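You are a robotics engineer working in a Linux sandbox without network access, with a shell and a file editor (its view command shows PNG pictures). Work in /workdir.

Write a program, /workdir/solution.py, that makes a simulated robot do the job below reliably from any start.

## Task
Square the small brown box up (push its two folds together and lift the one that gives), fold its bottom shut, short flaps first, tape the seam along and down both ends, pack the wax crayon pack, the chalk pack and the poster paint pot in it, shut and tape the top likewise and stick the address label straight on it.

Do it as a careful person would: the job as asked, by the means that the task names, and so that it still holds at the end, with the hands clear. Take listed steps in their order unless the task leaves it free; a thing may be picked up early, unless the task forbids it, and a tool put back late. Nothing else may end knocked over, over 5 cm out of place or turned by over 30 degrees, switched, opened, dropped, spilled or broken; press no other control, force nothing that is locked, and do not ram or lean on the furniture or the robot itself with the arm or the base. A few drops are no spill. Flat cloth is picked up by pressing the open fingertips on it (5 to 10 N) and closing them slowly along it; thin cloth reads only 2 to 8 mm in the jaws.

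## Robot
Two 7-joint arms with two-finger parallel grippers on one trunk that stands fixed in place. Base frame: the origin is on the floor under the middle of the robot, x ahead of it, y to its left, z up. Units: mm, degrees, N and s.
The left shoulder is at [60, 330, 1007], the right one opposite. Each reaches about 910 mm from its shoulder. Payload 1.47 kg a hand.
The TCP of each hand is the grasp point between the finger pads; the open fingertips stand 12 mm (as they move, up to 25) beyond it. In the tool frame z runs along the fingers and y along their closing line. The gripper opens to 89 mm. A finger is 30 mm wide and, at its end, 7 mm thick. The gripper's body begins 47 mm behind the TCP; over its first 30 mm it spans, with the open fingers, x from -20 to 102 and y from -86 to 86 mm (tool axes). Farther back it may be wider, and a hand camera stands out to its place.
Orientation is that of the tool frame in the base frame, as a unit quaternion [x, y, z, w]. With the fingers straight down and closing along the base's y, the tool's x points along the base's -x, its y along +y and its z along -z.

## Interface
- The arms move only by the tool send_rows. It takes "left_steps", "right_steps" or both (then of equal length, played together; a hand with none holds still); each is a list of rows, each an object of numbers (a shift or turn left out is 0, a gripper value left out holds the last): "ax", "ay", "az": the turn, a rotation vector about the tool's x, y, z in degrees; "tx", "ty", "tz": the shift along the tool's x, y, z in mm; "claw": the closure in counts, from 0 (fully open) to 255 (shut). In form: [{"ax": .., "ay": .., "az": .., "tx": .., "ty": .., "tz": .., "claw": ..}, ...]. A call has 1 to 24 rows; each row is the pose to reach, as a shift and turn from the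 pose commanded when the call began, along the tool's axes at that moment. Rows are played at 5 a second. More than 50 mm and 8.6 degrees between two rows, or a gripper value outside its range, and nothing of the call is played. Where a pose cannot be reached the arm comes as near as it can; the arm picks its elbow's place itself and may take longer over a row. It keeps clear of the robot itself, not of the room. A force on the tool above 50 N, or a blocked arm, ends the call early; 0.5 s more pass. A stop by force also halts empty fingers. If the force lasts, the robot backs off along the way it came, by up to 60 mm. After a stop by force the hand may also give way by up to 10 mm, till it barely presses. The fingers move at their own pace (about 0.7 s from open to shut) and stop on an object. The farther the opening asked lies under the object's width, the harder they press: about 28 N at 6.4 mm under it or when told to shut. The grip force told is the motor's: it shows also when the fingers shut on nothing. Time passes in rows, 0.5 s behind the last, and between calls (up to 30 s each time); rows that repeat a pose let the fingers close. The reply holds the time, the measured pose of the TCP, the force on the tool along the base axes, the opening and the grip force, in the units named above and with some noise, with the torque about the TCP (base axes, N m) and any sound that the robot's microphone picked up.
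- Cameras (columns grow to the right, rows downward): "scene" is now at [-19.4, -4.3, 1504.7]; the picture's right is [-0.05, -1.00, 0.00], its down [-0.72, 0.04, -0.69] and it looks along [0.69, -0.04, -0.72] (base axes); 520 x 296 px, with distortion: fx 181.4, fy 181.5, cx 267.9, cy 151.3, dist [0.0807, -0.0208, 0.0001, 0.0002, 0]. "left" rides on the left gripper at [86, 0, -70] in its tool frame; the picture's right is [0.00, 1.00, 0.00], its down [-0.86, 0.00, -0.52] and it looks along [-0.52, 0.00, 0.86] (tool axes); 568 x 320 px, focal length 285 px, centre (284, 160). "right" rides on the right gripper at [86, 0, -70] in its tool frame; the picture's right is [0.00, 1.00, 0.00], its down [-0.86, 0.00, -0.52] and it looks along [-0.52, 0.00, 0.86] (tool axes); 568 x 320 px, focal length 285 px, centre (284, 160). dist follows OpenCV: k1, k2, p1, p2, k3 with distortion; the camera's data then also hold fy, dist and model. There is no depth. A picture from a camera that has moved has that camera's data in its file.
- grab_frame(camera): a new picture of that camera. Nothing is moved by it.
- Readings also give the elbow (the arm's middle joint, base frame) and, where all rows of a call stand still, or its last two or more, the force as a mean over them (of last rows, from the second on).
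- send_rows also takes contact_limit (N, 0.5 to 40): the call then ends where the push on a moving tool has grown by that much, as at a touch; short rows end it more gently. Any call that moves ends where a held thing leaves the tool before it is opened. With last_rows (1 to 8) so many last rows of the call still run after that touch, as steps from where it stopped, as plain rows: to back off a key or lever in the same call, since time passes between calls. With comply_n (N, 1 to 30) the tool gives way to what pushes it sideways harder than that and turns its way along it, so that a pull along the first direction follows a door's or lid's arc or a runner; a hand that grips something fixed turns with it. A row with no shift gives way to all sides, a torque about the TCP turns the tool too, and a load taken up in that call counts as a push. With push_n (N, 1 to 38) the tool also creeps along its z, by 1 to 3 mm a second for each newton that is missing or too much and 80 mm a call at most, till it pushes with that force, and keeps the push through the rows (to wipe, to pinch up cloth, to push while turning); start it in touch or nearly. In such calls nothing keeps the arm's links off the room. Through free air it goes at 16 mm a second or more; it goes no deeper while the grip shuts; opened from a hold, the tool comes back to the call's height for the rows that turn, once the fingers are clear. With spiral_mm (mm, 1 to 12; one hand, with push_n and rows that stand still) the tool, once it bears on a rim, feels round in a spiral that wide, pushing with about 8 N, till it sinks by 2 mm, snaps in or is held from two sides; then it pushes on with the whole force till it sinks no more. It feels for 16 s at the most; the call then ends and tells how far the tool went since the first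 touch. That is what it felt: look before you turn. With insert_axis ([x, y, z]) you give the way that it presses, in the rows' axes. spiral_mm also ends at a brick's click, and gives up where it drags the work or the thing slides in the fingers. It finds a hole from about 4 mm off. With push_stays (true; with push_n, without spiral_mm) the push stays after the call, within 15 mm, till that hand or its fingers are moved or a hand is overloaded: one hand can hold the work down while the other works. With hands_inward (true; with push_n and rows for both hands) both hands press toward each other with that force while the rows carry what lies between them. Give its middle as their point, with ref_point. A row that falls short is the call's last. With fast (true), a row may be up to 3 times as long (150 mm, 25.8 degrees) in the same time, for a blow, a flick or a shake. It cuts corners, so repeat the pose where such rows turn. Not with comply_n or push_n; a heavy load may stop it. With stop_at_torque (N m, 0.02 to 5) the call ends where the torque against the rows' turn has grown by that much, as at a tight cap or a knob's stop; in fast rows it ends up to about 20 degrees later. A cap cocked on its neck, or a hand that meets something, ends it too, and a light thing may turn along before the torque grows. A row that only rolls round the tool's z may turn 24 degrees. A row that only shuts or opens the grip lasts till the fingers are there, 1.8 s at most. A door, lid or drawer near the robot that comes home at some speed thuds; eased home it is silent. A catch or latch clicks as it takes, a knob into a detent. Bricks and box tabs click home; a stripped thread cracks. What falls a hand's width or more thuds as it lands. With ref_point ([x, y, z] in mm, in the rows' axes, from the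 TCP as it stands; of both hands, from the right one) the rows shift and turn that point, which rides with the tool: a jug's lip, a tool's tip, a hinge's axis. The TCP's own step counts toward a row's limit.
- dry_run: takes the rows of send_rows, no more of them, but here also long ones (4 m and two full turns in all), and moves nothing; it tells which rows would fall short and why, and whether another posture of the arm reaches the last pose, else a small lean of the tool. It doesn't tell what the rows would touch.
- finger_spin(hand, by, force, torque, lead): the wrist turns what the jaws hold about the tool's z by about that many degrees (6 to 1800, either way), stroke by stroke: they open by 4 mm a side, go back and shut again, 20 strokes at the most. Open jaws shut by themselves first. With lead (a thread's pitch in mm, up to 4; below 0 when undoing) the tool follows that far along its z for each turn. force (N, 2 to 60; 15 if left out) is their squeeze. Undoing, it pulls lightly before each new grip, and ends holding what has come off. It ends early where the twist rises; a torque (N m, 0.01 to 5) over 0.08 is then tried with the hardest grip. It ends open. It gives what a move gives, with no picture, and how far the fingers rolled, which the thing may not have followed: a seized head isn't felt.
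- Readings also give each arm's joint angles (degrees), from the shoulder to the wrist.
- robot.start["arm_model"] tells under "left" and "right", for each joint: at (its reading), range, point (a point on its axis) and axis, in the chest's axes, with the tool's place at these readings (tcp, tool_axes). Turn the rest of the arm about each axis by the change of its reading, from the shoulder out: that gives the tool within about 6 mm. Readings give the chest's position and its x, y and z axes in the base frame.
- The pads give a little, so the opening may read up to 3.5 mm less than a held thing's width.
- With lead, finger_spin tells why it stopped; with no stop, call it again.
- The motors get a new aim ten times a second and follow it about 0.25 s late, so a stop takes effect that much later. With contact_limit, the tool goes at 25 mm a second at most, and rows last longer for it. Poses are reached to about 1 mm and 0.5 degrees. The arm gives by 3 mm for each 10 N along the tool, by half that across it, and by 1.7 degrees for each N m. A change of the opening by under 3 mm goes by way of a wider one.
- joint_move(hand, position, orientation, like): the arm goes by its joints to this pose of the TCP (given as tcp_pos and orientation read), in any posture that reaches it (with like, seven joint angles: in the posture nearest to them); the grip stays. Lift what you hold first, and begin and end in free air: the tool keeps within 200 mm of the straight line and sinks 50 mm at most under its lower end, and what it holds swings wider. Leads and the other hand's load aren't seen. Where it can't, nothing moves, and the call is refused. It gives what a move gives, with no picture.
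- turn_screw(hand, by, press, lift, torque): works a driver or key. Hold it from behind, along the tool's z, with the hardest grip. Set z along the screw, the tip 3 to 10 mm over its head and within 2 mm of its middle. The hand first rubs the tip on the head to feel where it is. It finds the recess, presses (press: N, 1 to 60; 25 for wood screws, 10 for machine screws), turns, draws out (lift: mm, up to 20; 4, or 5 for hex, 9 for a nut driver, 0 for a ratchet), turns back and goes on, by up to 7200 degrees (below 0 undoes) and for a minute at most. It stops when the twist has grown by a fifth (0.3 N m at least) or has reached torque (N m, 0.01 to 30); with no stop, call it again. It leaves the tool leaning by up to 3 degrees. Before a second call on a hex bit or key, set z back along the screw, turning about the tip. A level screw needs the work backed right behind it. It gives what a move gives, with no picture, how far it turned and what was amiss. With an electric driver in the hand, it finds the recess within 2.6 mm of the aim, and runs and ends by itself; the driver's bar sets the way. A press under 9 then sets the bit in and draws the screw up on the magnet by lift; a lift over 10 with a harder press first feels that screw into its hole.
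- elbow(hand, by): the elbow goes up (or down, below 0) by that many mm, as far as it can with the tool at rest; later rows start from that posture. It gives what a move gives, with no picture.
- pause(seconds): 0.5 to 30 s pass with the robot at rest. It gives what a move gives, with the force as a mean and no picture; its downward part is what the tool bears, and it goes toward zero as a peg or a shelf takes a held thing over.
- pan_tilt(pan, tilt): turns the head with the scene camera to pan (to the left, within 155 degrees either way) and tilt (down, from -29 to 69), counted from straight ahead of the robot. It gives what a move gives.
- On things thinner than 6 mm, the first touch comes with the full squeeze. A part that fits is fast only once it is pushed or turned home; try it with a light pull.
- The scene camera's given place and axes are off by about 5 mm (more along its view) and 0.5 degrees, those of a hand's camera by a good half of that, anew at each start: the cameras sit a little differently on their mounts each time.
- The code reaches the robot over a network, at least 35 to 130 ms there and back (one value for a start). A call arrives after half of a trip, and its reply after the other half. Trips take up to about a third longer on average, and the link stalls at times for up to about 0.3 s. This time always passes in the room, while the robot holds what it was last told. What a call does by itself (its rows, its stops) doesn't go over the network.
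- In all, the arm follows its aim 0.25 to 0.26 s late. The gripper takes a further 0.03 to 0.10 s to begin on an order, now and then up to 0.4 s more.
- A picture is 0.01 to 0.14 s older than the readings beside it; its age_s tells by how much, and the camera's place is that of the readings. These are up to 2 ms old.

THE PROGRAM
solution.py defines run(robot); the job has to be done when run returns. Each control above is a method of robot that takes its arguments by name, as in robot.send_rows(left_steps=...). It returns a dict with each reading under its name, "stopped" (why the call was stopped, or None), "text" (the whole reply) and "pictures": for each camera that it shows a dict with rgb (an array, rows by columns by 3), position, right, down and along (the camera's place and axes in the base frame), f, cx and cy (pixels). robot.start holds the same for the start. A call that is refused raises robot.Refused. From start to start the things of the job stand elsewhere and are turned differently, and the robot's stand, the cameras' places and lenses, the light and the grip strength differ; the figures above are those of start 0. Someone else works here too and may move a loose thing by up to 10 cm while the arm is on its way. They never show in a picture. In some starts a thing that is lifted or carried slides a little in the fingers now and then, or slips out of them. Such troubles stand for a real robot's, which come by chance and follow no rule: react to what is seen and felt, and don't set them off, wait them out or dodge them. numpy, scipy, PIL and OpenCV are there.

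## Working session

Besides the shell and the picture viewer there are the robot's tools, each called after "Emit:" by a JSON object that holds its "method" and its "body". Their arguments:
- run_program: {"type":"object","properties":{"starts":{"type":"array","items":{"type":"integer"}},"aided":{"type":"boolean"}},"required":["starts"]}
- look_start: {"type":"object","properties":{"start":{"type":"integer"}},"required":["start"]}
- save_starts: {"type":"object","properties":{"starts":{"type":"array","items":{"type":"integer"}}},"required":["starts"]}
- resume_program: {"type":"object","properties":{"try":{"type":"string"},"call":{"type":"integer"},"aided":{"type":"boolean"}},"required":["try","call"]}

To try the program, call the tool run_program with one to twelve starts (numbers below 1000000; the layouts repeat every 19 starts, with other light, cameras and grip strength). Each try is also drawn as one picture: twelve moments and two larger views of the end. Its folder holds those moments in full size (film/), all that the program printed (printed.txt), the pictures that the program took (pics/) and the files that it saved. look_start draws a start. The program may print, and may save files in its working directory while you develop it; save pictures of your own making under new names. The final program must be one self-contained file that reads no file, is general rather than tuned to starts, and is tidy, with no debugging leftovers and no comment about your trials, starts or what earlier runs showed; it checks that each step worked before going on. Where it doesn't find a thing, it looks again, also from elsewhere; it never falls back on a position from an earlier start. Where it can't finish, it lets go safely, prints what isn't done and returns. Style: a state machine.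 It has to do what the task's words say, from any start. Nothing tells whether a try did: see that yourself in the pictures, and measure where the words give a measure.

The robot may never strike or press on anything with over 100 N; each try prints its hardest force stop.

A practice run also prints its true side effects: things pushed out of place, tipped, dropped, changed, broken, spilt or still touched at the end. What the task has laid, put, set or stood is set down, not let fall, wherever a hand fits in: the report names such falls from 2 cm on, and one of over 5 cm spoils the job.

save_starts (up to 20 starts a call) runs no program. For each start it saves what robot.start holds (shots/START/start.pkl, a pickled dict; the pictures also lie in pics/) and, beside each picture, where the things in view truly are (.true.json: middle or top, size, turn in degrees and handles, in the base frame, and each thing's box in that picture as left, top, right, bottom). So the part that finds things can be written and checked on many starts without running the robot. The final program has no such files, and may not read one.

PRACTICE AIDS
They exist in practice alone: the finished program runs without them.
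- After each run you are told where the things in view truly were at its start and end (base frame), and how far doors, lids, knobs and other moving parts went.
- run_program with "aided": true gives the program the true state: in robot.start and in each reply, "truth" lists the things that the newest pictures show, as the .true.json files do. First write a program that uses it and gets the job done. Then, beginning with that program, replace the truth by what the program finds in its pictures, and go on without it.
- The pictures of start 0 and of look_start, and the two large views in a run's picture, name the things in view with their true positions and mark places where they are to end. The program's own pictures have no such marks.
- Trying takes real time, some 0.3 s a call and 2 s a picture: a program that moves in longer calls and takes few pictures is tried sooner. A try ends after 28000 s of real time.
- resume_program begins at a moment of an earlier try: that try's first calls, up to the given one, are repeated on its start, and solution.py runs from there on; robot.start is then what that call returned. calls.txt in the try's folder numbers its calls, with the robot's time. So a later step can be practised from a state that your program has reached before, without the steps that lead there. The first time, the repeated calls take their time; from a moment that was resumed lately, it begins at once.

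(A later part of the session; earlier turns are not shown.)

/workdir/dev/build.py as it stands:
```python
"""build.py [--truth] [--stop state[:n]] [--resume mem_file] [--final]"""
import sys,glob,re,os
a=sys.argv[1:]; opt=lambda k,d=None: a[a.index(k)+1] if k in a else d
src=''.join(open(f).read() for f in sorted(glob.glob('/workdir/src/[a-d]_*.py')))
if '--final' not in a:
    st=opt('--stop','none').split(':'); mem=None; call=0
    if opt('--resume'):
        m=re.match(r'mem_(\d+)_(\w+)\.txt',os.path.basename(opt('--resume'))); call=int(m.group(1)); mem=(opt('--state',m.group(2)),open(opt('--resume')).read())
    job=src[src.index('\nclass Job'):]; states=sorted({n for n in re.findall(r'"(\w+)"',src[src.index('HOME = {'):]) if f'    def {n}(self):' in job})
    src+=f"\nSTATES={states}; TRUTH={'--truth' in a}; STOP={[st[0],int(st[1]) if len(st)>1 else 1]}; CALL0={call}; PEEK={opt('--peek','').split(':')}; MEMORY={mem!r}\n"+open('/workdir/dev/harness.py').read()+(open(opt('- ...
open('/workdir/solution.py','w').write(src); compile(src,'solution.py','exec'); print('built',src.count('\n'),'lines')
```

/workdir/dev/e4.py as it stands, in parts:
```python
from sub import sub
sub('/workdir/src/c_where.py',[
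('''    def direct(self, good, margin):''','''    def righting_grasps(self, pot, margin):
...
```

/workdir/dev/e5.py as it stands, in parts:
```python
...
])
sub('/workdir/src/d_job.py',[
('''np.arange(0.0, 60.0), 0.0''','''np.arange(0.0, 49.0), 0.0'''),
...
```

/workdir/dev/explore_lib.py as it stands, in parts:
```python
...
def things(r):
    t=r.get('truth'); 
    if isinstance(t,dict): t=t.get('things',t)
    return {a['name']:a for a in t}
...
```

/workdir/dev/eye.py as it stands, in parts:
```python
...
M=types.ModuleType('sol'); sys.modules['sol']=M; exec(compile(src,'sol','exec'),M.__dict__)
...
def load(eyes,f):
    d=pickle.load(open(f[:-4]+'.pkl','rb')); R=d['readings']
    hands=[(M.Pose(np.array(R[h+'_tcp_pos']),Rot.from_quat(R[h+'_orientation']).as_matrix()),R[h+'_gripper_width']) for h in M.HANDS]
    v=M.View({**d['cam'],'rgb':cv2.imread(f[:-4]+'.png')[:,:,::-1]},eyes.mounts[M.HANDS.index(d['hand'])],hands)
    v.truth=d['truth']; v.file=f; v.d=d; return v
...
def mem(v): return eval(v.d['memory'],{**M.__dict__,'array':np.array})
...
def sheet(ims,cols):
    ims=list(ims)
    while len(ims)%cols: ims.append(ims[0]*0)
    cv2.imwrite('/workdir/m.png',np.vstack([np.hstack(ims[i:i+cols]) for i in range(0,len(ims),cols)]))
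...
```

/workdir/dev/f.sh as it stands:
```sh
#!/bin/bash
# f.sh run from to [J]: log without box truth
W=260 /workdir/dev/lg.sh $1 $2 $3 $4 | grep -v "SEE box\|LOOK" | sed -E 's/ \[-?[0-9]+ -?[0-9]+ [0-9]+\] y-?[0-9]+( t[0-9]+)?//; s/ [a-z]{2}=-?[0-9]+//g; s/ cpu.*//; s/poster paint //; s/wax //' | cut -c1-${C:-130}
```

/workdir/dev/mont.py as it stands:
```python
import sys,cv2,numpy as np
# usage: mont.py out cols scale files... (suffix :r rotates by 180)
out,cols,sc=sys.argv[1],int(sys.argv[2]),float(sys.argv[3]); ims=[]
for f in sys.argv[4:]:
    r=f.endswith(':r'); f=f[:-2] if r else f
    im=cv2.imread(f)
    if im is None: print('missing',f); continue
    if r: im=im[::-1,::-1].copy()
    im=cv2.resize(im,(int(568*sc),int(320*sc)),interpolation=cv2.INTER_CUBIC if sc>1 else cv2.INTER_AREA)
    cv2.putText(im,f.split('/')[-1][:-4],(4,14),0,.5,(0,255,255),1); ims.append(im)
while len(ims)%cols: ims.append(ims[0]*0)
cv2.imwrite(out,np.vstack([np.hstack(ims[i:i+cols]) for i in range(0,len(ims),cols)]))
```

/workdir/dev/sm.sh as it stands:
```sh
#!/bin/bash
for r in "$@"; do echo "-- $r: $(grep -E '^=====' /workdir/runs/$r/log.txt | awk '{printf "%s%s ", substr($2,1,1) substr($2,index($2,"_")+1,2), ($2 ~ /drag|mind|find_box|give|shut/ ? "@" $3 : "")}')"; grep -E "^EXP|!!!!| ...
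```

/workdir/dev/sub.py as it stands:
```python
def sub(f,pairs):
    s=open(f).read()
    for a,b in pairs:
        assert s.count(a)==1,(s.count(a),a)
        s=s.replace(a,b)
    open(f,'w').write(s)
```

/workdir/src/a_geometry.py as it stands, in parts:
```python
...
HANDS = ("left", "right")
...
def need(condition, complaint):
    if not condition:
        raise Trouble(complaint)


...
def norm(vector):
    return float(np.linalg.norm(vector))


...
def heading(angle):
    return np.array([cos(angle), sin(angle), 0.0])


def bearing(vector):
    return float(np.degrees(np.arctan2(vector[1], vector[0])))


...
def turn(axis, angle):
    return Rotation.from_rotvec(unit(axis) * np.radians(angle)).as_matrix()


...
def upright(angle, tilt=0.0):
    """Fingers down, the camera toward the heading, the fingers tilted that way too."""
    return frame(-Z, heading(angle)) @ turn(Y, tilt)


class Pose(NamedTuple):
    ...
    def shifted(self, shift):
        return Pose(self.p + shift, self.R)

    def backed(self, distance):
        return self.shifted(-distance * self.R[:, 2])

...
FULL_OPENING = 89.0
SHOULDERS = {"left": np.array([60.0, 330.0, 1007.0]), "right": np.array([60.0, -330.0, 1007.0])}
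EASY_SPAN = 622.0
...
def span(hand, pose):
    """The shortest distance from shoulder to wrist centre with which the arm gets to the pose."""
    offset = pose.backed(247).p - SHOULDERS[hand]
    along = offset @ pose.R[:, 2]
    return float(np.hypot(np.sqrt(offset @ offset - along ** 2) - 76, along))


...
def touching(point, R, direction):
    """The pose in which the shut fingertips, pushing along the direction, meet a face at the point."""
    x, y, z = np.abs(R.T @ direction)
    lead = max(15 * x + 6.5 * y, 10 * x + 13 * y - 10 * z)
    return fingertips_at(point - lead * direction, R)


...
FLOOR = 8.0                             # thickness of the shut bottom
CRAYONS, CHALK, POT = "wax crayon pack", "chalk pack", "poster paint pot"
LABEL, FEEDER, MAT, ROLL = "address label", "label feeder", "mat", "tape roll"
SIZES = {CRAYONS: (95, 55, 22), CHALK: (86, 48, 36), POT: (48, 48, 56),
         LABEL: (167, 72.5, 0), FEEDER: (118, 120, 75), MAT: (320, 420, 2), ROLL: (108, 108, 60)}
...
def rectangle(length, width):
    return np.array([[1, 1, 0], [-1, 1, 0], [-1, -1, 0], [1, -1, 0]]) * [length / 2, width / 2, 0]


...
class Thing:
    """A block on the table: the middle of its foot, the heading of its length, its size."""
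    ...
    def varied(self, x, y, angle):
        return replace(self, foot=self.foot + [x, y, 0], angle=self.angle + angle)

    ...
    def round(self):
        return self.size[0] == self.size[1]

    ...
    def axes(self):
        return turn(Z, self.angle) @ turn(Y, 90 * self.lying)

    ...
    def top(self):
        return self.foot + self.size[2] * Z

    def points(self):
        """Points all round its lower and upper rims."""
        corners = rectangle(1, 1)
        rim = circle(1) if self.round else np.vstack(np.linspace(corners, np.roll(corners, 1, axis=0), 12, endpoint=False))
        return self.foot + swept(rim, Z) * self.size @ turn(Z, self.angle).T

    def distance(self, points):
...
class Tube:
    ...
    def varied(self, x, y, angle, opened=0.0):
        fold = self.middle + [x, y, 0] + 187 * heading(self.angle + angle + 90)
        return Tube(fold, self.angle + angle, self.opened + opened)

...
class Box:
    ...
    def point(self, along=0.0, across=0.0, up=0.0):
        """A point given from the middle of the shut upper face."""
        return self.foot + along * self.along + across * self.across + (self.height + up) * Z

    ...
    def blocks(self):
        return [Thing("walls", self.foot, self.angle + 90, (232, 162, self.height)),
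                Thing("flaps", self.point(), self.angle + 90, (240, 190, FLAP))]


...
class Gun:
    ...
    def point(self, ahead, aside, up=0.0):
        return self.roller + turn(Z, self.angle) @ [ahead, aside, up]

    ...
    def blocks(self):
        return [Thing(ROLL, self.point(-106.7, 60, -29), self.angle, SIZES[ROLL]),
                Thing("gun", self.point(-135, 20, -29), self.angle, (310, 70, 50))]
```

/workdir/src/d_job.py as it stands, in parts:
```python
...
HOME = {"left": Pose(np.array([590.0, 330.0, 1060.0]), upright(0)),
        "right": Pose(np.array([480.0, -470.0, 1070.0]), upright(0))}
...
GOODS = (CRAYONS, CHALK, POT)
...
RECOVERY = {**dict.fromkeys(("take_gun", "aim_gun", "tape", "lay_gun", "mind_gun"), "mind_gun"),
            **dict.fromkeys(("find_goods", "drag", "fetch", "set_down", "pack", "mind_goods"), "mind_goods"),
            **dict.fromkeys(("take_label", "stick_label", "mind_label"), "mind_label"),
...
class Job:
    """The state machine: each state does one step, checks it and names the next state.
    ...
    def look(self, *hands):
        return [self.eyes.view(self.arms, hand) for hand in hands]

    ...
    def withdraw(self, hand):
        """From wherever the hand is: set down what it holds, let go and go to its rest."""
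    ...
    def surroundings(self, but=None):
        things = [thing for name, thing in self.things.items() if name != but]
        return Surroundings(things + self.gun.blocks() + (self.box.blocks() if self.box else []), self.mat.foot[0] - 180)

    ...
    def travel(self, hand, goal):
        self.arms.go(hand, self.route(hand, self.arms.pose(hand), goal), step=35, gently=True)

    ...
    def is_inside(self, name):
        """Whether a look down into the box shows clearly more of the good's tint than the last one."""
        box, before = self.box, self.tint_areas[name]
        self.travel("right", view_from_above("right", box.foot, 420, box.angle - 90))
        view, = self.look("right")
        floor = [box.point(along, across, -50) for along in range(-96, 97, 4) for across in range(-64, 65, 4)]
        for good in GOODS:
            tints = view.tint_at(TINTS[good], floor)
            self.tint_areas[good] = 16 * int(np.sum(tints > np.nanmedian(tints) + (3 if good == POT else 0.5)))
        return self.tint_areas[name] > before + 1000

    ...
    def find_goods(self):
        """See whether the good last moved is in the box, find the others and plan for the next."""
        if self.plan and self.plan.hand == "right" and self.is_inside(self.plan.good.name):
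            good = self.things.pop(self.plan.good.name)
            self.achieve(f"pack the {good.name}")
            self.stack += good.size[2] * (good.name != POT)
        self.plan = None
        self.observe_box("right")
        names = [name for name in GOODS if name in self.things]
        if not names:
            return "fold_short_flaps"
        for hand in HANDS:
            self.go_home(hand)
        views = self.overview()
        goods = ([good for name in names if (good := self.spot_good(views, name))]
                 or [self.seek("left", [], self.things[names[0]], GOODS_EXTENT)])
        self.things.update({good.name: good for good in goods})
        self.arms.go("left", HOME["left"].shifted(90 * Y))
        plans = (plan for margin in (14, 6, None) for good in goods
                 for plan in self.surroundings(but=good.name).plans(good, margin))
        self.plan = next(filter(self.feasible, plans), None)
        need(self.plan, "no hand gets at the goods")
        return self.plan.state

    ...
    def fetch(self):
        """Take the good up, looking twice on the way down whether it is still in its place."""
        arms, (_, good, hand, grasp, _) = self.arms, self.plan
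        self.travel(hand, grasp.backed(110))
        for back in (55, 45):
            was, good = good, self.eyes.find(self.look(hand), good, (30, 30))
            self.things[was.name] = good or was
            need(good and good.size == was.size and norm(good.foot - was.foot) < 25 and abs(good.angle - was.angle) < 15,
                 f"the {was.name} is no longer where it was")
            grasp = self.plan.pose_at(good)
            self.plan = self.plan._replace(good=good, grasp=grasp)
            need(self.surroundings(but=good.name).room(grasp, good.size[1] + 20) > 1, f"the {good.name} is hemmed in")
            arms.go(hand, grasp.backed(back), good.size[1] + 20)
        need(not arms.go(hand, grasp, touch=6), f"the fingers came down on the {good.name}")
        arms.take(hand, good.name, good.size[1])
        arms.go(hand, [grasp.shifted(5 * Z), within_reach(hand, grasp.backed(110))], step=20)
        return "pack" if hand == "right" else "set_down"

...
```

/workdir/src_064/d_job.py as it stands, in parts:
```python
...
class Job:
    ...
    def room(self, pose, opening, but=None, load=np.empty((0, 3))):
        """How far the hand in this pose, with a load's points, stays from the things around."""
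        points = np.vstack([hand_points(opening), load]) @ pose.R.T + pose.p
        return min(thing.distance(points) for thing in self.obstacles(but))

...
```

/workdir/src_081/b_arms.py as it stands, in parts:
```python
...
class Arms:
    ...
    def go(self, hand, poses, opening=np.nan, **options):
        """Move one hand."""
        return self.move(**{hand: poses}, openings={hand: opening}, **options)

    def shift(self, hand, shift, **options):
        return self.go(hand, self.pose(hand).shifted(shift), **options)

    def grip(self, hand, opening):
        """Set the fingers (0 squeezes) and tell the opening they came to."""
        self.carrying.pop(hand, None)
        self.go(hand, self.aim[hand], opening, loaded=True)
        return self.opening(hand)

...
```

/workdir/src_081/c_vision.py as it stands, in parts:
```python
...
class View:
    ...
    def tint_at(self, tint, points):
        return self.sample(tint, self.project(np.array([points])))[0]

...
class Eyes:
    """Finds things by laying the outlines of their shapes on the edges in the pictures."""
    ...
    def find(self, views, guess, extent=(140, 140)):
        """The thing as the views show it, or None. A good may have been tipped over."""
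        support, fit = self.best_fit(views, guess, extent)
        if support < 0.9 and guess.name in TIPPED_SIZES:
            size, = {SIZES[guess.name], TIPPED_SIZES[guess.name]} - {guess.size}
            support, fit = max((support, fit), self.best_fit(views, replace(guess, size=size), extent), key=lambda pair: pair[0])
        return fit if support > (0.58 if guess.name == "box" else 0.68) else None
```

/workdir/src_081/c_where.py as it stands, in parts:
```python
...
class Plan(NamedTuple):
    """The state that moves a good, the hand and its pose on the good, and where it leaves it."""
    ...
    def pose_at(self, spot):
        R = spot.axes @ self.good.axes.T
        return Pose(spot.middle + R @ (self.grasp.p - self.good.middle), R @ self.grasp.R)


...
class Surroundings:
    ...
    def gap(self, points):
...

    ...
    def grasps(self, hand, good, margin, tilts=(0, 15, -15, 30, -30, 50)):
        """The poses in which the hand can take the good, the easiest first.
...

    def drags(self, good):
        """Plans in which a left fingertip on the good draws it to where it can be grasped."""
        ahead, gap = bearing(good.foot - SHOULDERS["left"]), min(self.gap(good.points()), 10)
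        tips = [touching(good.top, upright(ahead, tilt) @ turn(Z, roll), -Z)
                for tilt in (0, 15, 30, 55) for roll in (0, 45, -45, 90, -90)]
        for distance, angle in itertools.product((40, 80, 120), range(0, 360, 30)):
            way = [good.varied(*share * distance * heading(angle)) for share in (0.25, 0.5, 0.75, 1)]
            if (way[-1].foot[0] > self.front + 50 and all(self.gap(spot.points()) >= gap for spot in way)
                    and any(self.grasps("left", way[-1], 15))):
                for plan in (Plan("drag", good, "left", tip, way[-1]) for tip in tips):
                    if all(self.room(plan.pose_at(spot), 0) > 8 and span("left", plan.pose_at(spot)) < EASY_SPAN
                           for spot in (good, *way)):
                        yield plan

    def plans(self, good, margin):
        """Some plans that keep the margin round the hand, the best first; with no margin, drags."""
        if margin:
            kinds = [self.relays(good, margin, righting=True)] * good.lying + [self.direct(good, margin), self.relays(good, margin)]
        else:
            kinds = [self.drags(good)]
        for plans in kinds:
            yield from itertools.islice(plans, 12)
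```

View /workdir/m.png

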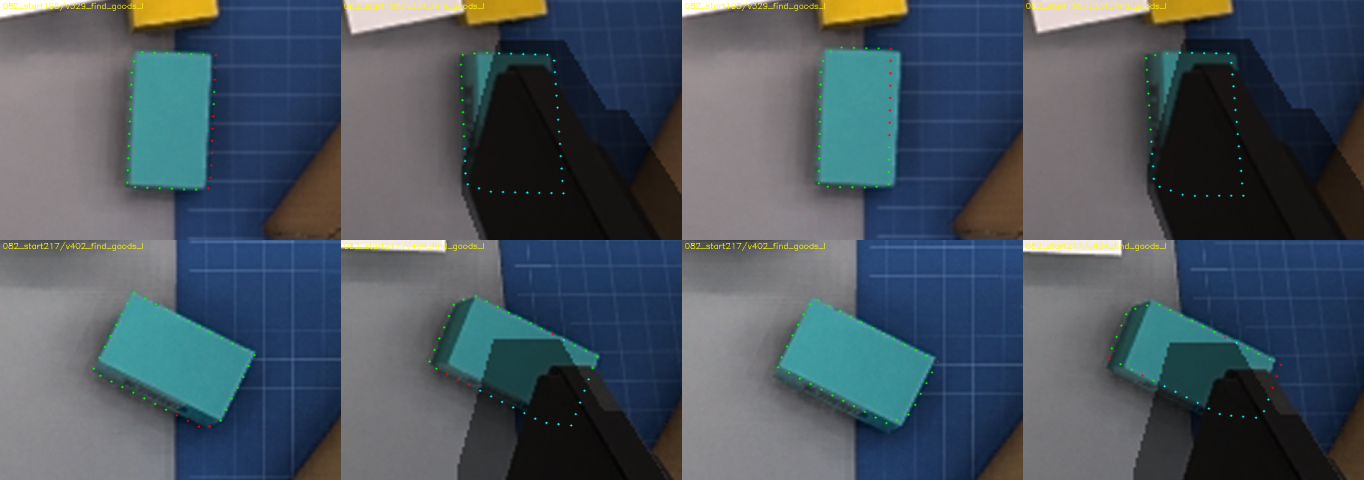

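```bash
cd /workdir && for x in 211:448:477 221:377:402; do IFS=: read r a b <<< $x; grep -E "SEE (wax|chalk|poster)" runs/082_start$r/log.txt | awk -v a=$a -v b=$b '$1>=a && $1<=b' | sed 's/ cpu.*//; s/poster paint //; s/wax //' | cut -c1-90; done; cat > dev/p8.py <<'EOF'
import sys; sys.path.insert(0,'dev')
from eye import *
ims=[]
for run in sorted(glob.glob('runs/082*')):
    fs=sorted(glob.glob(run+'/v*_find_goods_r.png')); o=[]; im=None
    for f in fs:
        e=M.Eyes(); v=load(e,f); m=mem(v); e.mounts[:]=m['mounts']; job=m['job']
        if not job['plan'] or job['plan'].hand!='right': continue
        box=job['box']; floor=[box.point(a,c,-50) for a in range(-96,97,4) for c in range(-64,65,4)]; r=[]
        for tint,th in (('yellow',.5),('teal',.5),('white',3),('white',2),('paint',.8)):
            t=v.tint_at(tint,floor); r.append(16*int(np.sum(t>np.nanmedian(t)+th)))
        o.append(job['plan'].good.name[:3]+':'+'/'.join(str(x//100) for x in r)); im=cv2.imread(f)[20:300,140:430].copy(); cv2.putText(im,run[-3:],(4,14),0,.45,(0,255,255))
    print(run[-3:],*o); ims.append(im)
sheet(ims,5)
EOF
dev/py dev/p8.py
```

```text
469 SEE pot sup 0.47 610 -238 758 a51.9  err -70.5 -23.9 0.0 BIG
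469 SEE pot sup 0.24 590 -248 754 a-38.9  err -89.7 -33.8 0.0 BIG
469 SEE pot sup 0.64 614 -237 758 a56.6  err -65.7 -23.0 0.0 BIG
469 SEE pot sup 0.35 594 -240 754 a-40.6  err -85.5 -26.4 0.0 BIG
469 SEE pot sup 0.53 575 -261 758 a-4.9  err -104.9 -46.5 0.0 BIG
469 SEE pot sup 0.24 576 -262 754 a246.5  err -104.2 -47.8 0.0 BIG
469 SEE pot sup 0.75 678 -220 758 a-6.2  err -2.2 -6.4 0.0 BIG
469 SEE pot sup 0.82 677 -207 754 a-23.9  err -2.6 6.7 0.0 BIG
471 SEE pot sup 0.41 597 -110 758 a-5.5  err -82.7 104.1 0.0 BIG
471 SEE pot sup 0.31 586 -261 754 a247.1  err -93.8 -47.1 0.0 BIG
473 SEE pot sup 0.47 598 -100 758 a-6.2  err -82.4 114.1 0.0 BIG
473 SEE pot sup 0.23 785 -239 754 a9.8  err 104.8 -25.0 0.0 BIG
475 SEE pot sup 0.68 609 -239 758 a-9.5  err -70.8 -24.9 0.0 BIG
475 SEE pot sup 0.30 609 -251 754 a175.0  err -71.3 -36.9 0.0 BIG
398 SEE pot sup 0.64 583 -190 758 a94.2  err 315.5 -89.4 0.0 BIG
398 SEE pot sup 0.23 547 -185 754 a-28.5  err 280.5 -84.4 0.0 BIG
398 SEE pot sup 0.62 723 72 758 a-5.3  err 455.9 173.5 0.0 BIG
398 SEE pot sup 0.27 651 -181 754 a184.7  err 384.2 -80.4 0.0 BIG
398 SEE pot sup 0.61 581 -192 758 a-12.1  err 314.1 -90.7 0.0 BIG
398 SEE pot sup 0.21 575 -192 754 a225.1  err 307.8 -90.9 0.0 BIG
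398 SEE pot sup 0.67 579 -164 758 a-7.2  err 312.4 -63.5 0.0 BIG
398 SEE pot sup 0.31 649 -159 754 a174.2  err 381.7 -58.3 0.0 BIG
400 SEE pot sup 0.82 589 -192 758 a-5.1  err 321.8 -90.5 0.0 BIG
400 SEE pot sup 0.23 585 -196 754 a212.7  err 318.0 -94.8 0.0 BIG
195 wax:0/0/0/0/0 cha:0/0/0/0/0 cha:0/0/0/0/0 cha:0/0/0/0/0 cha:0/0/0/0/0 cha:0/0/0/0/0
203 wax:0/0/0/0/0 wax:40/1/0/2/1 cha:24/44/0/1/1 pos:24/43/20/22/1
211 wax:42/0/0/1/1 cha:41/1/0/1/1 cha:1/34/9/16/0 pos:1/33/10/16/0 pos:2/35/19/29/5
212 wax:41/1/0/1/2 cha:1/33/6/15/0 pos:1/33/27/37/0
216 wax:0/0/0/0/0 wax:40/1/0/2/1 cha:2/34/8/15/0 pos:8/35/18/27/5
217 wax:0/0/0/0/0 wax:41/1/0/2/1 pos:37/0/22/26/1 cha:37/0/22/26/1
221 wax:41/1/0/0/2 cha:0/36/4/12/0 pos:0/36/4/13/0 pos:0/36/4/12/0
225 wax:0/0/0/0/0 wax:0/0/0/0/0 wax:40/1/0/2/1 cha:0/34/3/13/0 pos:0/34/25/34/0
227 wax:40/1/0/2/1 cha:0/33/10/16/0 pos:0/35/25/33/0
228 wax:39/1/0/2/1 cha:39/1/0/1/1 pos:40/1/0/2/1 pos:40/1/11/17/6 cha:19/34/24/32/5
```

View /workdir/m.png

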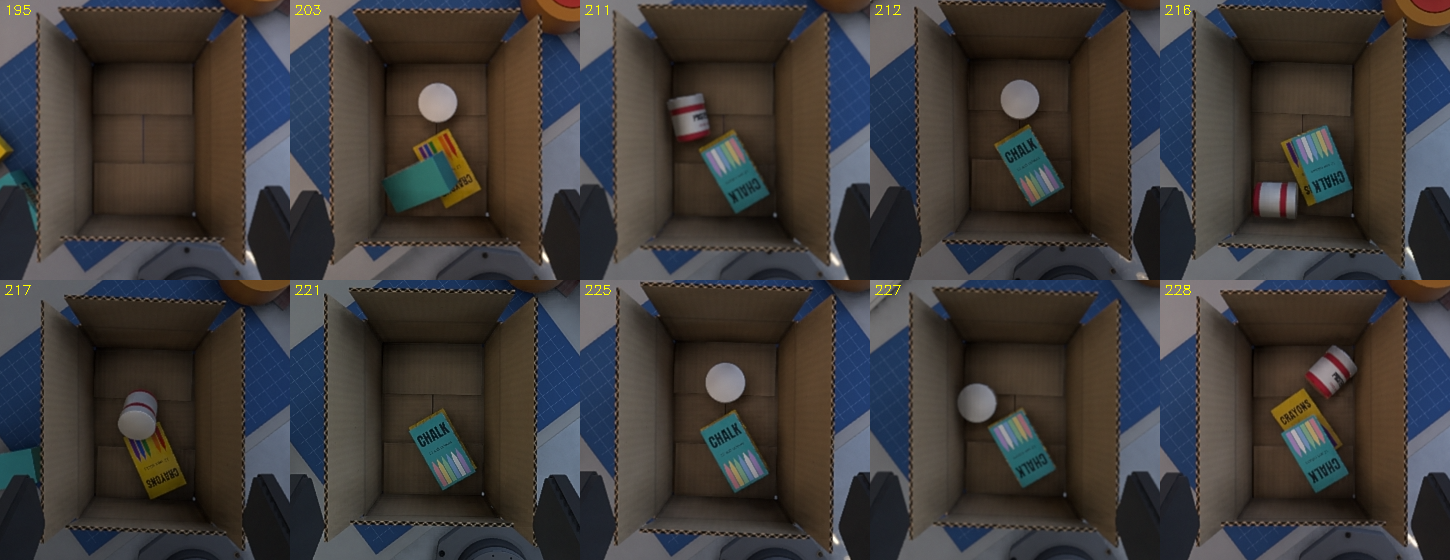

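```bash
cd /workdir && cat > /tmp/e.py <<'EOF'
import sys; sys.path.insert(0,'dev')
from sub import sub
s=open('src/d_job.py').read()
a=s.index('        self.arms.go("left", HOME["left"].shifted(90 * Y))'); b=s.index('        need(not arms.go(hand, grasp, touch=6)')
s=s[:a]+'''        return self.plan_for(goods)

    def plan_for(self, goods):
        """Choose which of these goods to move next, and how; tell the state that does it."""
        self.arms.go("left", HOME["left"].shifted(90 * Y))
        plans = (plan for margin in (14, 6, None) for good in goods
                 for plan in self.surroundings(but=good.name).plans(good, margin))
        self.plan = next(filter(self.feasible, plans), None)
        need(self.plan, "no hand gets at the goods")
        return self.plan.state

    def lies_as_planned(self):
        """Look closely at the good, fit the plan to what is seen, and tell whether little has changed."""
        plan, was = self.plan, self.plan.good
        good = self.eyes.find(self.look(plan.hand), was, (30, 30))
        need(good, f"the {was.name} is no longer where it was")
        self.things[good.name], self.plan = good, plan._replace(good=good, grasp=plan.pose_at(good))
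        return good.size == was.size and norm(good.foot - was.foot) < 25 and abs(good.angle - was.angle) < 15

    def plan_anew(self):
        """Take the hand away, and plan for the good as the close look showed it."""
        self.withdraw(self.plan.hand)
        self.arms.grip(self.plan.hand, FULL_OPENING)
        return self.plan_for([self.plan.good])

    def drag(self):
        """Draw a good that no hand can grasp into the open, with a fingertip on it."""
        arms = self.arms
        arms.grip("left", 0)
        self.travel("left", self.plan.grasp.backed(110))
        if not self.lies_as_planned():
            return "plan_anew"
        _, good, _, tip, spot = self.plan
        need(not arms.go("left", tip.shifted(6 * Z), touch=4), f"the finger did not get down to the {good.name}")
        need(arms.go("left", tip.shifted(-16 * Z), touch=2, step=2), f"the finger missed the {good.name}")
        arms.shift("left", spot.foot - good.foot, step=4, push=-3 * Z)
        arms.shift("left", 15 * Z, step=10)
        self.things[good.name] = spot
        self.withdraw("left")
        return "find_goods"

    def fetch(self):
        """Take the good up, looking twice on the way down whether it is still in its place."""
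        arms, hand = self.arms, self.plan.hand
        self.travel(hand, self.plan.grasp.backed(110))
        for back in (55, 45):
            as_planned, good, grasp = self.lies_as_planned(), self.plan.good, self.plan.grasp
            if not as_planned or self.surroundings(but=good.name).room(grasp, good.size[1] + 20) < 1:
                return "plan_anew"
            arms.go(hand, grasp.backed(back), good.size[1] + 20)
'''+s[b:]
open('src/d_job.py','w').write(s)
sub('src/d_job.py',[
('> before + 1000','> before + 500'),
('("find_goods", "drag", "fetch"','("find_goods", "plan_anew", "drag", "fetch"'),
])
EOF
dev/py /tmp/e.py; grep -n "find_goods" -A0 runs/082_start195/log.txt | grep ===== | tr '\n' ' '; dev/f.sh 082_start212 236 243; grep "SEE wax" runs/082_start212/log.txt | tail -5 | cut -c1-80; dev/py dev/build.py --resume runs/082_start195/mem_318_find_goods.txt --stop fold_short_flaps; ls runs/082_start212/v11*.png runs/082_start225/v{499,50?}*.png
```

```text
298:===== find_goods 221 342:===== find_goods 253 385:===== find_goods 286 430:===== find_goods 318 467:===== find_goods 343 504:===== find_goods 368 541:===== find_goods 393 587:===== find_goods 425 623:===== find_goods 449 236 t539 |l 591 419 1061 F 1 1 0 w89
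237 DRY every row is in reach
===== fetch 237
238 t543 |l 643 254 869 F 0 -0 1 w89
239 SEE crayon pack sup 0.99 640 255 741 a-13.2  err 0.4 1.5 -0.2
240 t544 |l 641 257 814 F 0 0 0 w75
241 SEE crayon pack sup 1.00 623 241 741 a-14.5  err 13.8 10.9 0.5 BIG
242 t545 |l 620 241 804 F 0 -1 0 w75
243 t547 |l 624 240 769 F -2 0 1 w75 TOUCH
267 SEE wax crayon pack sup 1.00 571 199 741 a-13.9  err 0.8 0.5 0.1 cpu 0.0
269 SEE wax crayon pack sup 0.99 570 199 741 a-14.0  err 0.5 0.6 -0.0 cpu 0.0
293 SEE wax crayon pack sup 0.91 554 1 741 a299.6  err -0.3 0.4 -0.4 cpu 0.0
298 SEE wax crayon pack sup 1.00 556 -0 741 a299.8  err 1.6 -1.2 -0.2 cpu 0.0
300 SEE wax crayon pack sup 1.00 556 -0 741 a299.9  err 1.8 -1.3 -0.1 cpu 0.0
built 1958 lines
runs/082_start212/v113_take_gun_r.png
runs/082_start212/v116_take_gun_r.png
runs/082_start212/v117_take_gun_l.png
runs/082_start212/v118_take_gun_r.png
runs/082_start225/v499_take_gun_r.png
runs/082_start225/v502_take_gun_r.png
runs/082_start225/v503_take_gun_l.png
runs/082_start225/v504_take_gun_r.png
```

```bash
cd /workdir && cat > /tmp/e.py <<'EOF'
import sys; sys.path.insert(0,'dev')
from sub import sub
sub('src/d_job.py',[
('def lies_as_planned(self):','def lies_as_planned(self, within):'),
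('norm(good.foot - was.foot) < 25 and','norm(good.foot - was.foot) < within and'),
('if not self.lies_as_planned():','if not self.lies_as_planned(25):'),
('''        for back in (55, 45):
            as_planned, good, grasp = self.lies_as_planned(),''','''        for within, back in ((25, 55), (8, 45)):
            as_planned, good, grasp = self.lies_as_planned(within),'''),
])
EOF
dev/py /tmp/e.py; dev/py dev/build.py --resume runs/082_start195/mem_318_find_goods.txt --stop fold_short_flaps; dev/py dev/mont.py m.png 2 1 runs/082_start212/v11{3,6}*.png runs/082_start225/v{499,502}*.png; cat > dev/p9.py <<'EOF'
import glob,cv2,numpy as np,pickle,sys
def seat(f):
    b,g,r=cv2.split(cv2.blur(np.float32(cv2.imread(f)),(3,3))); return r-g>2*abs(g-b)+15
for run in sorted(sum((glob.glob(f'runs/{p}*') for p in sys.argv[1:]),[])):
    fs=[f for f in sorted(glob.glob(run+'/v*_take_gun_r.png')) if pickle.load(open(f[:-3]+'pkl','rb'))['readings']['right_gripper_width']<30]
    o=[]
    for a,b in zip(fs,fs[1:]):
        n=[int(f.split('/v')[1][:3]) for f in(a,b)]
        if n[1]-n[0]==3: s=seat(a); o.append('%d:%.2f'%(n[0],(s^seat(b)).sum()/s.sum()))
    print(run[-3:],*o,end=' | ')
EOF
dev/py dev/p9.py 076 082
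```

```text
built 1958 lines
145 113:0.03 400:0.03 | 149 142:0.03 487:0.03 | 151 113:0.03 463:0.12 | 152 114:0.03 399:0.05 | 154 113:0.02 402:0.02 | 155 113:0.02 430:0.03 | 159 124:0.02 470:0.03 | 160 117:0.01 402:0.02 | 195 132:0.03 | 203 117:0.02 503:0.01 | 211 114:0.08 | 212 113:0.20 139:0.01 545:0.01 | 216 121:0.02 501:0.02 | 217 114:0.02 | 221 113:0.05 | 225 113:0.03 499:0.34 522:0.04 | 227 113:0.03 492:0.03 | 228 114:0.04 557:0.05 | 
```

View /workdir/m.png

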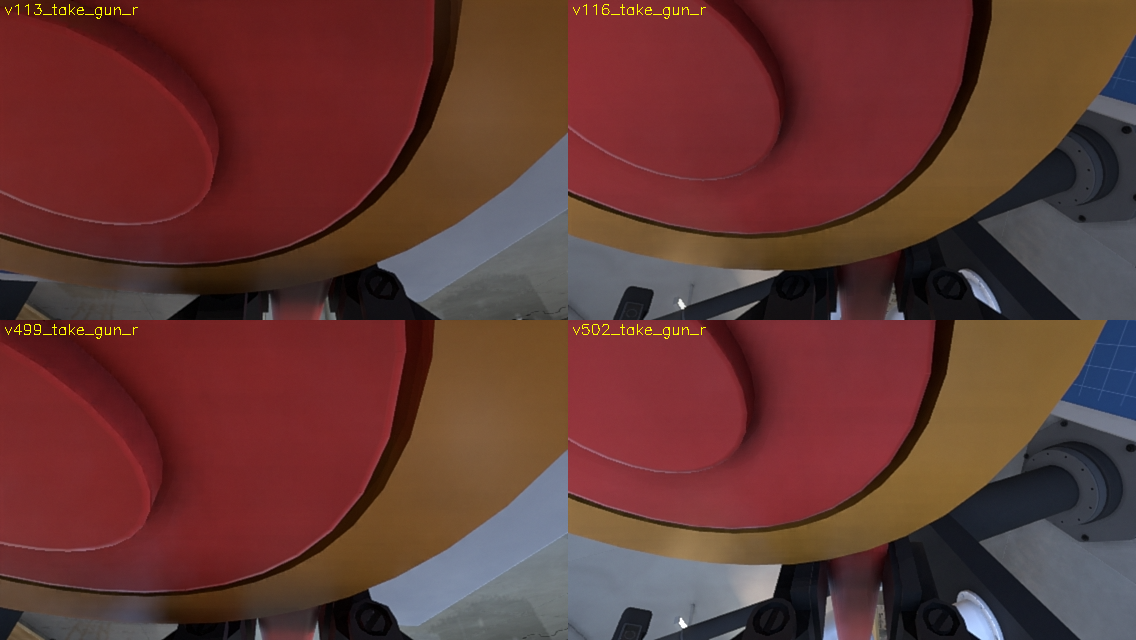

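Emit:
{"method": "resume_program", "body": {"try": "082_start195", "call": 318, "aided": true}}

```text
start 195: the program ran to its end; ended at 1023 s after 192 calls; force stops 0; side effects: parcel crayons was dropped, not set down; picture: runs/083_start195/film.png
truly, at the start (base frame, mm): wax crayon pack middle [602.0, 27.0, 741.0], turned 25.0 degrees; small brown box inside top [676.0, -171.0, 810.0], turned -122.0 degrees; chalk pack middle [625.0, 203.0, 748.0], turned -165.0 degrees; poster paint pot middle [777.0, 191.0, 758.0], turned -68.0 degrees; address label middle [797.0, 54.0, 805.0], turned -80.0 degrees; small brown box back bottom flap middle [559.0, -275.0, 743.0], turned to 0.0 degrees (shut 90.0, open 0.0); small brown box right bottom flap middle [544.0, -307.0, 736.0], turned to -0.0 degrees (shut 90.0, open 0.0); small brown box back wall middle [635.0, -322.0, 743.0], turned to 178.0 degrees (shut 90.0, open 0.0); small brown box front bottom flap middle [638.0, -148.0, 734.0], turned to 0.0 degrees (shut 90.0, open 0.0); small brown box left bottom flap middle [660.0, -120.0, 740.0], turned to 0.0 degrees (shut 90.0, open 0.0)
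truly, at the end (base frame, mm): small brown box middle [672.0, -177.0, 784.0], turned -37.0 degrees; wax crayon pack middle [770.0, -41.0, 743.0], turned -83.0 degrees; poster paint pot middle [662.0, -266.0, 767.0], turned 2.0 degrees; address label middle [797.0, 54.0, 805.0], turned -80.0 degrees; small brown box back top flap middle [575.0, -303.0, 873.0], turned to -8.1 degrees (shut 90.0, open 0.0); small brown box back wall middle [578.0, -299.0, 784.0], turned to 89.3 degrees (shut 90.0, open 0.0); small brown box right top flap middle [715.0, -305.0, 869.0], turned to 0.0 degrees (shut 90.0, open 0.0); small brown box left top flap middle [545.0, -178.0, 867.0], turned to 18.0 degrees (shut 90.0, open 0.0); red tape gun middle [686.0, -526.0, 759.0], turned 21.0 degrees; small brown box right wall middle [715.0, -305.0, 784.0], turned to 90.7 degrees (shut 90.0, open 0.0); small brown box front top flap middle [675.0, -173.0, 873.0], turned to -8.5 degrees (shut 90.0, open 0.0); small yellow t-shirt middle [731.0, 560.0, 737.0]; small brown box left wall middle [535.0, -171.0, 784.0], turned to 90.7 degrees (shut 90.0, open 0.0); small brown box right bottom flap middle [684.0, -282.0, 737.0], turned to 89.8 degrees (shut 90.0, open 0.0)
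truly, parts that move: small brown box back bottom flap turns from 90 (shut) to 0 (open) degrees: 0 at the start, -1.9 to 90.3 on the way, 90.1 at the end; small brown box right bottom flap turns from 90 (shut) to 0 (open) degrees: -0 at the start, -0 to 96.6 on the way, 89.8 at the end; small brown box back wall turns from 90 (shut) to 0 (open) degrees: 178 at the start, 47 to 178 on the way, 89.3 at the end; small brown box front bottom flap turns from 90 (shut) to 0 (open) degrees: 0 at the start, 0 to 90.3 on the way, 90.1 at the end; small brown box left bottom flap turns from 90 (shut) to 0 (open) degrees: 0 at the start, 0 to 99.4 on the way, 89.8 at the end; small brown box back top flap turns from 90 (shut) to 0 (open) degrees: 0 at the start, -23.7 to 3.2 on the way, -8.1 at the end; small brown box left wall turns from 90 (shut) to 0 (open) degrees: 2 at the start, 2 to 133 on the way, 90.7 at the end; small brown box front top flap turns from 90 (shut) to 0 (open) degrees: 0 at the start, -26.3 to 2.2 on the way, -8.5 at the end
@424 find_goods: no hand gets at the goods
@444 find_goods: no hand gets at the goods
@464 find_goods: no hand gets at the goods
@484 find_goods: no hand gets at the goods
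@504 find_goods: no hand gets at the goods
Not done: pack the wax crayon pack; shut and tape the top; stick the label on
END None 510
```

```bash
cd /workdir && dev/sm.sh 083_start195
```

```text
-- 083_start195: fgo ffe sdo fgo ffe ppa fgo ffe ppa fgo mgo@426 fgo mgo@446 fgo mgo@466 fgo mgo@486 fgo gup@506 
331 SEE chalk pack sup 0.84 654 -39 754 a181.3  err -1.7 0.7 4.3 BIG;393 SEE wax crayon pack sup 0.42 772 -46 758 a7.6  err 2.4 -5.2 0.6 BIG;393 SEE chalk pack sup 0.82 654 -39 754 a181.3  err -1.9 0.8 4.3 BIG;!!!!! TROUBLE 424 [1623] no hand gets at the goods;!!!!! TROUBLE 444 [1623] no hand gets at the goods;!!!!! TROUBLE 464 [1623] no hand gets at the goods;!!!!! TROUBLE 484 [1623] no hand gets at the goods;!!!!! TROUBLE 504 [1623] no hand gets at the goods;
```

```bash
cd /workdir && ls runs/083_start195/mem*; grep -E "SEE|DRY" runs/083_start195/log.txt | awk '$1>=415 && $1<=424' | cut -c1-120; cat > /tmp/p1.py <<'EOF'
import sys; sys.path.insert(0,'dev')
from eye import *
m=eval(open('runs/083_start195/mem_426_mind_goods.txt').read(),{**M.__dict__,'array':np.array})
job=M.Job(None,None); job.__dict__.update(m['job']); g=job.things[M.CRAYONS]; S=job.surroundings(but=g.name)
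print(g, S.gap(g.points()), job.box.foot)
ahead=M.bearing(g.foot-M.SHOULDERS['left'])
for tilt in (15,25,30,35,42,55):
    print(tilt,[(round(S.room(p,0)),round(M.span('left',p))) for p in (M.touching(g.top,M.upright(ahead,tilt)@M.turn(Z,r),-Z) for r in (0,45,-45,90,-90))])
ahead=M.bearing(g.foot-M.SHOULDERS['right'])
for tilt in (0,15,25,30,35,42,55):
    print('r',tilt,[(round(S.room(p,0)),round(M.span('right',p))) for p in (M.touching(g.top,M.upright(ahead,tilt)@M.turn(Z,r),-Z) for r in (0,45,-45,90,-90))])
print(len(list(S.drags(g))))
EOF
dev/py /tmp/p1.py
```

```text
runs/083_start195/mem_318_find_goods.txt
runs/083_start195/mem_333_fetch.txt
runs/083_start195/mem_341_set_down.txt
runs/083_start195/mem_349_find_goods.txt
runs/083_start195/mem_363_fetch.txt
runs/083_start195/mem_372_pack.txt
runs/083_start195/mem_379_find_goods.txt
runs/083_start195/mem_395_fetch.txt
runs/083_start195/mem_403_pack.txt
runs/083_start195/mem_410_find_goods.txt
runs/083_start195/mem_426_mind_goods.txt
runs/083_start195/mem_431_find_goods.txt
runs/083_start195/mem_446_mind_goods.txt
runs/083_start195/mem_451_find_goods.txt
runs/083_start195/mem_466_mind_goods.txt
runs/083_start195/mem_471_find_goods.txt
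runs/083_start195/mem_486_mind_goods.txt
runs/083_start195/mem_491_find_goods.txt
runs/083_start195/mem_506_give_up.txt
423 SEE wax crayon pack sup 0.73 770 -41 741 a7.7  err -0.4 0.1 0.7 cpu 0.3
423 SEE wax crayon pack sup 0.36 769 -39 758 a7.2  err -0.9 1.6 0.2 cpu 0.3
Thing(name='wax crayon pack', foot=array([769.6, -40.9, 730. ]), angle=np.float64(7.676945785304139), size=(95, 55, 22)) 0.45437889840167145 [ 623.7 -239.8  732. ]
15 [(-8, 657), (3, 657), (-8, 657), (2, 657), (2, 657)]
25 [(-11, 617), (0, 617), (-10, 617), (0, 618), (0, 618)]
30 [(-9, 600), (-3, 600), (-8, 600), (0, 601), (0, 601)]
35 [(-9, 586), (-4, 586), (-6, 586), (0, 586), (0, 586)]
42 [(-10, 569), (-5, 569), (-3, 569), (-1, 570), (-1, 570)]
55 [(-9, 554), (-3, 554), (-2, 554), (0, 556), (-7, 556)]
r 0 [(-7, 691), (-7, 691), (5, 691), (8, 691), (8, 691)]
r 15 [(-1, 622), (-1, 622), (10, 622), (11, 622), (11, 622)]
r 25 [(1, 583), (1, 583), (13, 583), (13, 583), (13, 583)]
r 30 [(3, 566), (3, 566), (13, 566), (11, 566), (11, 566)]
r 35 [(1, 551), (-4, 551), (-4, 551), (0, 552), (0, 552)]
r 42 [(-12, 535), (-19, 535), (-17, 535), (-21, 536), (-21, 536)]
r 55 [(-36, 521), (-38, 521), (-35, 521), (-37, 523), (-37, 523)]
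0
```

```bash
cd /workdir && cat > dev/cov.py <<'EOF'
import sys; sys.path.insert(0,'dev')
from eye import *
rng=np.random.default_rng(1); bad=[]; n=0; t0=time.process_time(); worst=0
for run in ('082_start195','082_start203','082_start221','082_start225'):
    f=sorted(glob.glob(f'runs/{run}/mem_*find_goods.txt'))[0]
    m=eval(open(f).read(),{**M.__dict__,'array':np.array}); job=M.Job(None,None); job.__dict__.update(m['job'])
    for k in M.GOODS: job.things.pop(k)
    S=job.surroundings(); fd=job.things[M.FEEDER].foot
    for i in range(40):
        name=M.GOODS[i%3]
        while True:
            g=M.Thing(name,np.array([rng.uniform(540,820),rng.uniform(-130,200),730]),rng.uniform(0,180),M.SIZES[name])
            if 0<S.gap(g.points())<40 and S.gap(g.top[None])>0: break
        t=time.process_time(); p=next((p for mg in (14,6,None) for p in S.plans(g,mg)),None); n+=1; worst=max(worst,time.process_time()-t)
        if not p: bad.append(f"{run[-3:]} {name[:3]} {g.foot[0]-fd[0]:.0f},{g.foot[1]-fd[1]:.0f} f{job.things[M.FEEDER].distance(g.points()):.0f} b{job.box.blocks()[0].distance(g.points()):.0f}")
print(len(bad),n,'worst cpu %.1f'%worst); print(*bad,sep='; ')
EOF
dev/py dev/cov.py
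```

```text
31 160 worst cpu 1.1
195 wax -113,-146 f62 b22; 195 cha 13,-134 f27 b106; 195 wax -64,-125 f11 b63; 195 pos 22,-104 f22 b161; 195 wax -20,-143 f22 b93; 195 cha -24,-125 f12 b98; 203 cha -56,-87 f6 b112; 203 pos -202,-138 f137 b2; 203 pos -117,-156 f96 b40; 221 cha -15,-184 f78 b29; 221 cha -13,-205 f98 b14; 221 wax -76,-152 f38 b15; 221 wax 30,-146 f34 b80; 221 cha -88,-163 f54 b3; 221 wax 41,-124 f15 b109; 221 pos -48,-202 f112 b18; 221 cha -38,-204 f105 b9; 221 pos -112,-164 f91 b10; 221 wax -18,-196 f78 b19; 225 pos -19,-105 f21 b123; 225 wax -49,-166 f56 b26; 225 pos -106,-160 f86 b26; 225 cha -160,-126 f80 b11; 225 pos 15,-85 f1 b159; 225 cha -107,-136 f56 b26; 225 pos 6,-89 f5 b151; 225 wax -118,-128 f42 b17; 225 cha -79,-152 f45 b27; 225 pos -89,24 f6 b183; 225 cha -38,-142 f33 b58; 225 wax -16,-141 f28 b69
```

```bash
cd /workdir && cat > /tmp/e.py <<'EOF'
import sys; sys.path.insert(0,'dev')
from sub import sub
s=open('src/c_where.py').read()
a=s.index('    def drags(self, good):'); b=s.index('    def plans(self')
s=s[:a]+'''    def drags(self, good):
        """Plans in which a fingertip on the good draws it to where it can be grasped."""
        def clear(hand, poses):
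            return all(span(hand, pose) < EASY_SPAN and self.room(pose, 0) > 8 for pose in poses)

        corners = [] if good.name == POT else rectangle(good.size[0] / 2, good.size[1] / 2) @ good.axes.T
        plans = []
        for offset, hand, tilt, roll in itertools.product([0, *corners], HANDS, (0, 15, 30, 55), (0, 45, -45, 90, -90)):
            tip = touching(good.top + offset, upright(bearing(good.foot - SHOULDERS[hand]), tilt) @ turn(Z, roll), -Z)
            if clear(hand, (tip, tip.backed(40), tip.backed(80))):
                plans.append(Plan("drag", good, hand, tip, good))
        gap = min(self.gap(good.points()) - 1, 10)
        for distance, angle in itertools.product(range(40, 201, 40), range(0, 360, 15)):
            way = [good.varied(*shift * heading(angle)) for shift in range(20, distance + 1, 20)]
            if way[-1].foot[0] > self.front + 50 and all(self.gap(spot.points()) > gap for spot in way):
                usable = (plan for plan in plans if clear(plan.hand, map(plan.pose_at, way)))
                if any(any(self.grasps(hand, way[-1], 15)) for hand in HANDS):
                    yield from (plan._replace(spot=way[-1]) for plan in usable)

'''+s[b:]
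open('src/c_where.py','w').write(s)
s=open('src/d_job.py').read()
a=s.index('        arms = self.arms\n        arms.grip("left", 0)\n        self.travel("left"'); b=s.index('    def fetch(self)')
s=s[:a]+s[a:b].replace('arms = self.arms','arms, hand = self.arms, self.plan.hand').replace('"left"','hand')+s[b:]
open('src/d_job.py','w').write(s)
EOF
dev/py /tmp/e.py; time dev/py dev/cov.py
```

```text
17 160 worst cpu 1.2
195 cha 13,-134 f27 b106; 195 cha -24,-125 f12 b98; 203 cha -56,-87 f6 b112; 203 pos -202,-138 f137 b2; 203 pos -117,-156 f96 b40; 221 wax 30,-146 f34 b80; 221 cha -88,-163 f54 b3; 221 wax 41,-124 f15 b109; 221 pos -48,-202 f112 b18; 221 cha -38,-204 f105 b9; 221 pos -112,-164 f91 b10; 225 wax -49,-166 f56 b26; 225 pos -106,-160 f86 b26; 225 pos 15,-85 f1 b159; 225 pos 6,-89 f5 b151; 225 pos -89,24 f6 b183; 225 wax -16,-141 f28 b69
real	1m2.199s
user	1m1.828s
sys	0m0.060s
```

```bash
cd /workdir && ls runs | tail -3 && sed -n '/def drag(self)/,/def set_down/p' src/d_job.py && dev/py dev/build.py --resume runs/083_start195/mem_410_find_goods.txt --stop fold_short_flaps
```

```text
082_start227
082_start228
083_start195
    def drag(self):
        """Draw a good that no hand can grasp into the open, with a fingertip on it."""
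        arms, hand = self.arms, self.plan.hand
        arms.grip(hand, 0)
        self.travel(hand, self.plan.grasp.backed(110))
        if not self.lies_as_planned(25):
            return "plan_anew"
        _, good, _, tip, spot = self.plan
        need(not arms.go(hand, tip.shifted(6 * Z), touch=4), f"the finger did not get down to the {good.name}")
        need(arms.go(hand, tip.shifted(-16 * Z), touch=2, step=2), f"the finger missed the {good.name}")
        arms.shift(hand, spot.foot - good.foot, step=4, push=-3 * Z)
        arms.shift(hand, 15 * Z, step=10)
        self.things[good.name] = spot
        self.withdraw(hand)
        return "find_goods"

    def fetch(self):
        """Take the good up, looking twice on the way down whether it is still in its place."""
        arms, hand = self.arms, self.plan.hand
        self.travel(hand, self.plan.grasp.backed(110))
        for within, back in ((25, 55), (8, 45)):
            as_planned, good, grasp = self.lies_as_planned(within), self.plan.good, self.plan.grasp
            if not as_planned or self.surroundings(but=good.name).room(grasp, good.size[1] + 20) < 1:
                return "plan_anew"
            arms.go(hand, grasp.backed(back), good.size[1] + 20)
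        need(not arms.go(hand, grasp, touch=6), f"the fingers came down on the {good.name}")
        arms.take(hand, good.name, good.size[1])
        arms.go(hand, [grasp.shifted(5 * Z), within_reach(hand, grasp.backed(110))], step=20)
        return "pack" if hand == "right" else "set_down"

    def set_down(self):
built 1963 lines
```

Emit:
{"method": "resume_program", "body": {"try": "083_start195", "call": 410, "aided": true}}

```text
start 195: the program ran to its end; ended at 1022 s after 100 calls; force stops 0; side effects: parcel crayons was dropped, not set down; picture: runs/084_start195/film.png
truly, at the start (base frame, mm): wax crayon pack middle [602.0, 27.0, 741.0], turned 25.0 degrees; small brown box inside top [676.0, -171.0, 810.0], turned -122.0 degrees; chalk pack middle [625.0, 203.0, 748.0], turned -165.0 degrees; poster paint pot middle [777.0, 191.0, 758.0], turned -68.0 degrees; address label middle [797.0, 54.0, 805.0], turned -80.0 degrees; small brown box back bottom flap middle [559.0, -275.0, 743.0], turned to 0.0 degrees (shut 90.0, open 0.0); small brown box right bottom flap middle [544.0, -307.0, 736.0], turned to -0.0 degrees (shut 90.0, open 0.0); small brown box back wall middle [635.0, -322.0, 743.0], turned to 178.0 degrees (shut 90.0, open 0.0); small brown box front bottom flap middle [638.0, -148.0, 734.0], turned to 0.0 degrees (shut 90.0, open 0.0); small brown box left bottom flap middle [660.0, -120.0, 740.0], turned to 0.0 degrees (shut 90.0, open 0.0)
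truly, at the end (base frame, mm): small brown box middle [672.0, -177.0, 784.0], turned -37.0 degrees; wax crayon pack middle [770.0, -41.0, 743.0], turned -83.0 degrees; poster paint pot middle [662.0, -266.0, 767.0], turned 2.0 degrees; address label middle [797.0, 54.0, 805.0], turned -80.0 degrees; small brown box back top flap middle [575.0, -303.0, 873.0], turned to -8.1 degrees (shut 90.0, open 0.0); small brown box back wall middle [578.0, -299.0, 784.0], turned to 89.3 degrees (shut 90.0, open 0.0); small brown box right top flap middle [715.0, -305.0, 869.0], turned to 0.0 degrees (shut 90.0, open 0.0); small brown box left top flap middle [545.0, -178.0, 867.0], turned to 18.0 degrees (shut 90.0, open 0.0); red tape gun middle [686.0, -526.0, 759.0], turned 21.0 degrees; small brown box right wall middle [715.0, -305.0, 784.0], turned to 90.7 degrees (shut 90.0, open 0.0); small brown box front top flap middle [675.0, -173.0, 873.0], turned to -8.5 degrees (shut 90.0, open 0.0); small yellow t-shirt middle [731.0, 560.0, 737.0]; small brown box left wall middle [535.0, -171.0, 784.0], turned to 90.7 degrees (shut 90.0, open 0.0); small brown box right bottom flap middle [684.0, -282.0, 737.0], turned to 89.8 degrees (shut 90.0, open 0.0)
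truly, parts that move: small brown box back bottom flap turns from 90 (shut) to 0 (open) degrees: 0 at the start, 0 to 90.1 on the way, 90.1 at the end; small brown box right bottom flap turns from 90 (shut) to 0 (open) degrees: -0 at the start, -0 to 89.8 on the way, 89.8 at the end; small brown box back wall turns from 90 (shut) to 0 (open) degrees: 178 at the start, 89.3 to 178 on the way, 89.3 at the end; small brown box front bottom flap turns from 90 (shut) to 0 (open) degrees: 0 at the start, 0 to 90.1 on the way, 90.1 at the end; small brown box left bottom flap turns from 90 (shut) to 0 (open) degrees: 0 at the start, 0 to 89.8 on the way, 89.8 at the end; small brown box back top flap turns from 90 (shut) to 0 (open) degrees: -8.1 at the start, -8.1 to -8.1 on the way, -8.1 at the end; small brown box right top flap turns from 90 (shut) to 0 (open) degrees: 0 at the start, 0 to 0 on the way, 0 at the end; small brown box left top flap turns from 90 (shut) to 0 (open) degrees: 18 at the start, 18 to 18 on the way, 18 at the end
@424 find_goods: no hand gets at the goods
@444 find_goods: no hand gets at the goods
@464 find_goods: no hand gets at the goods
@484 find_goods: no hand gets at the goods
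@504 find_goods: no hand gets at the goods
Not done: pack the wax crayon pack; shut and tape the top; stick the label on
END None 510
```

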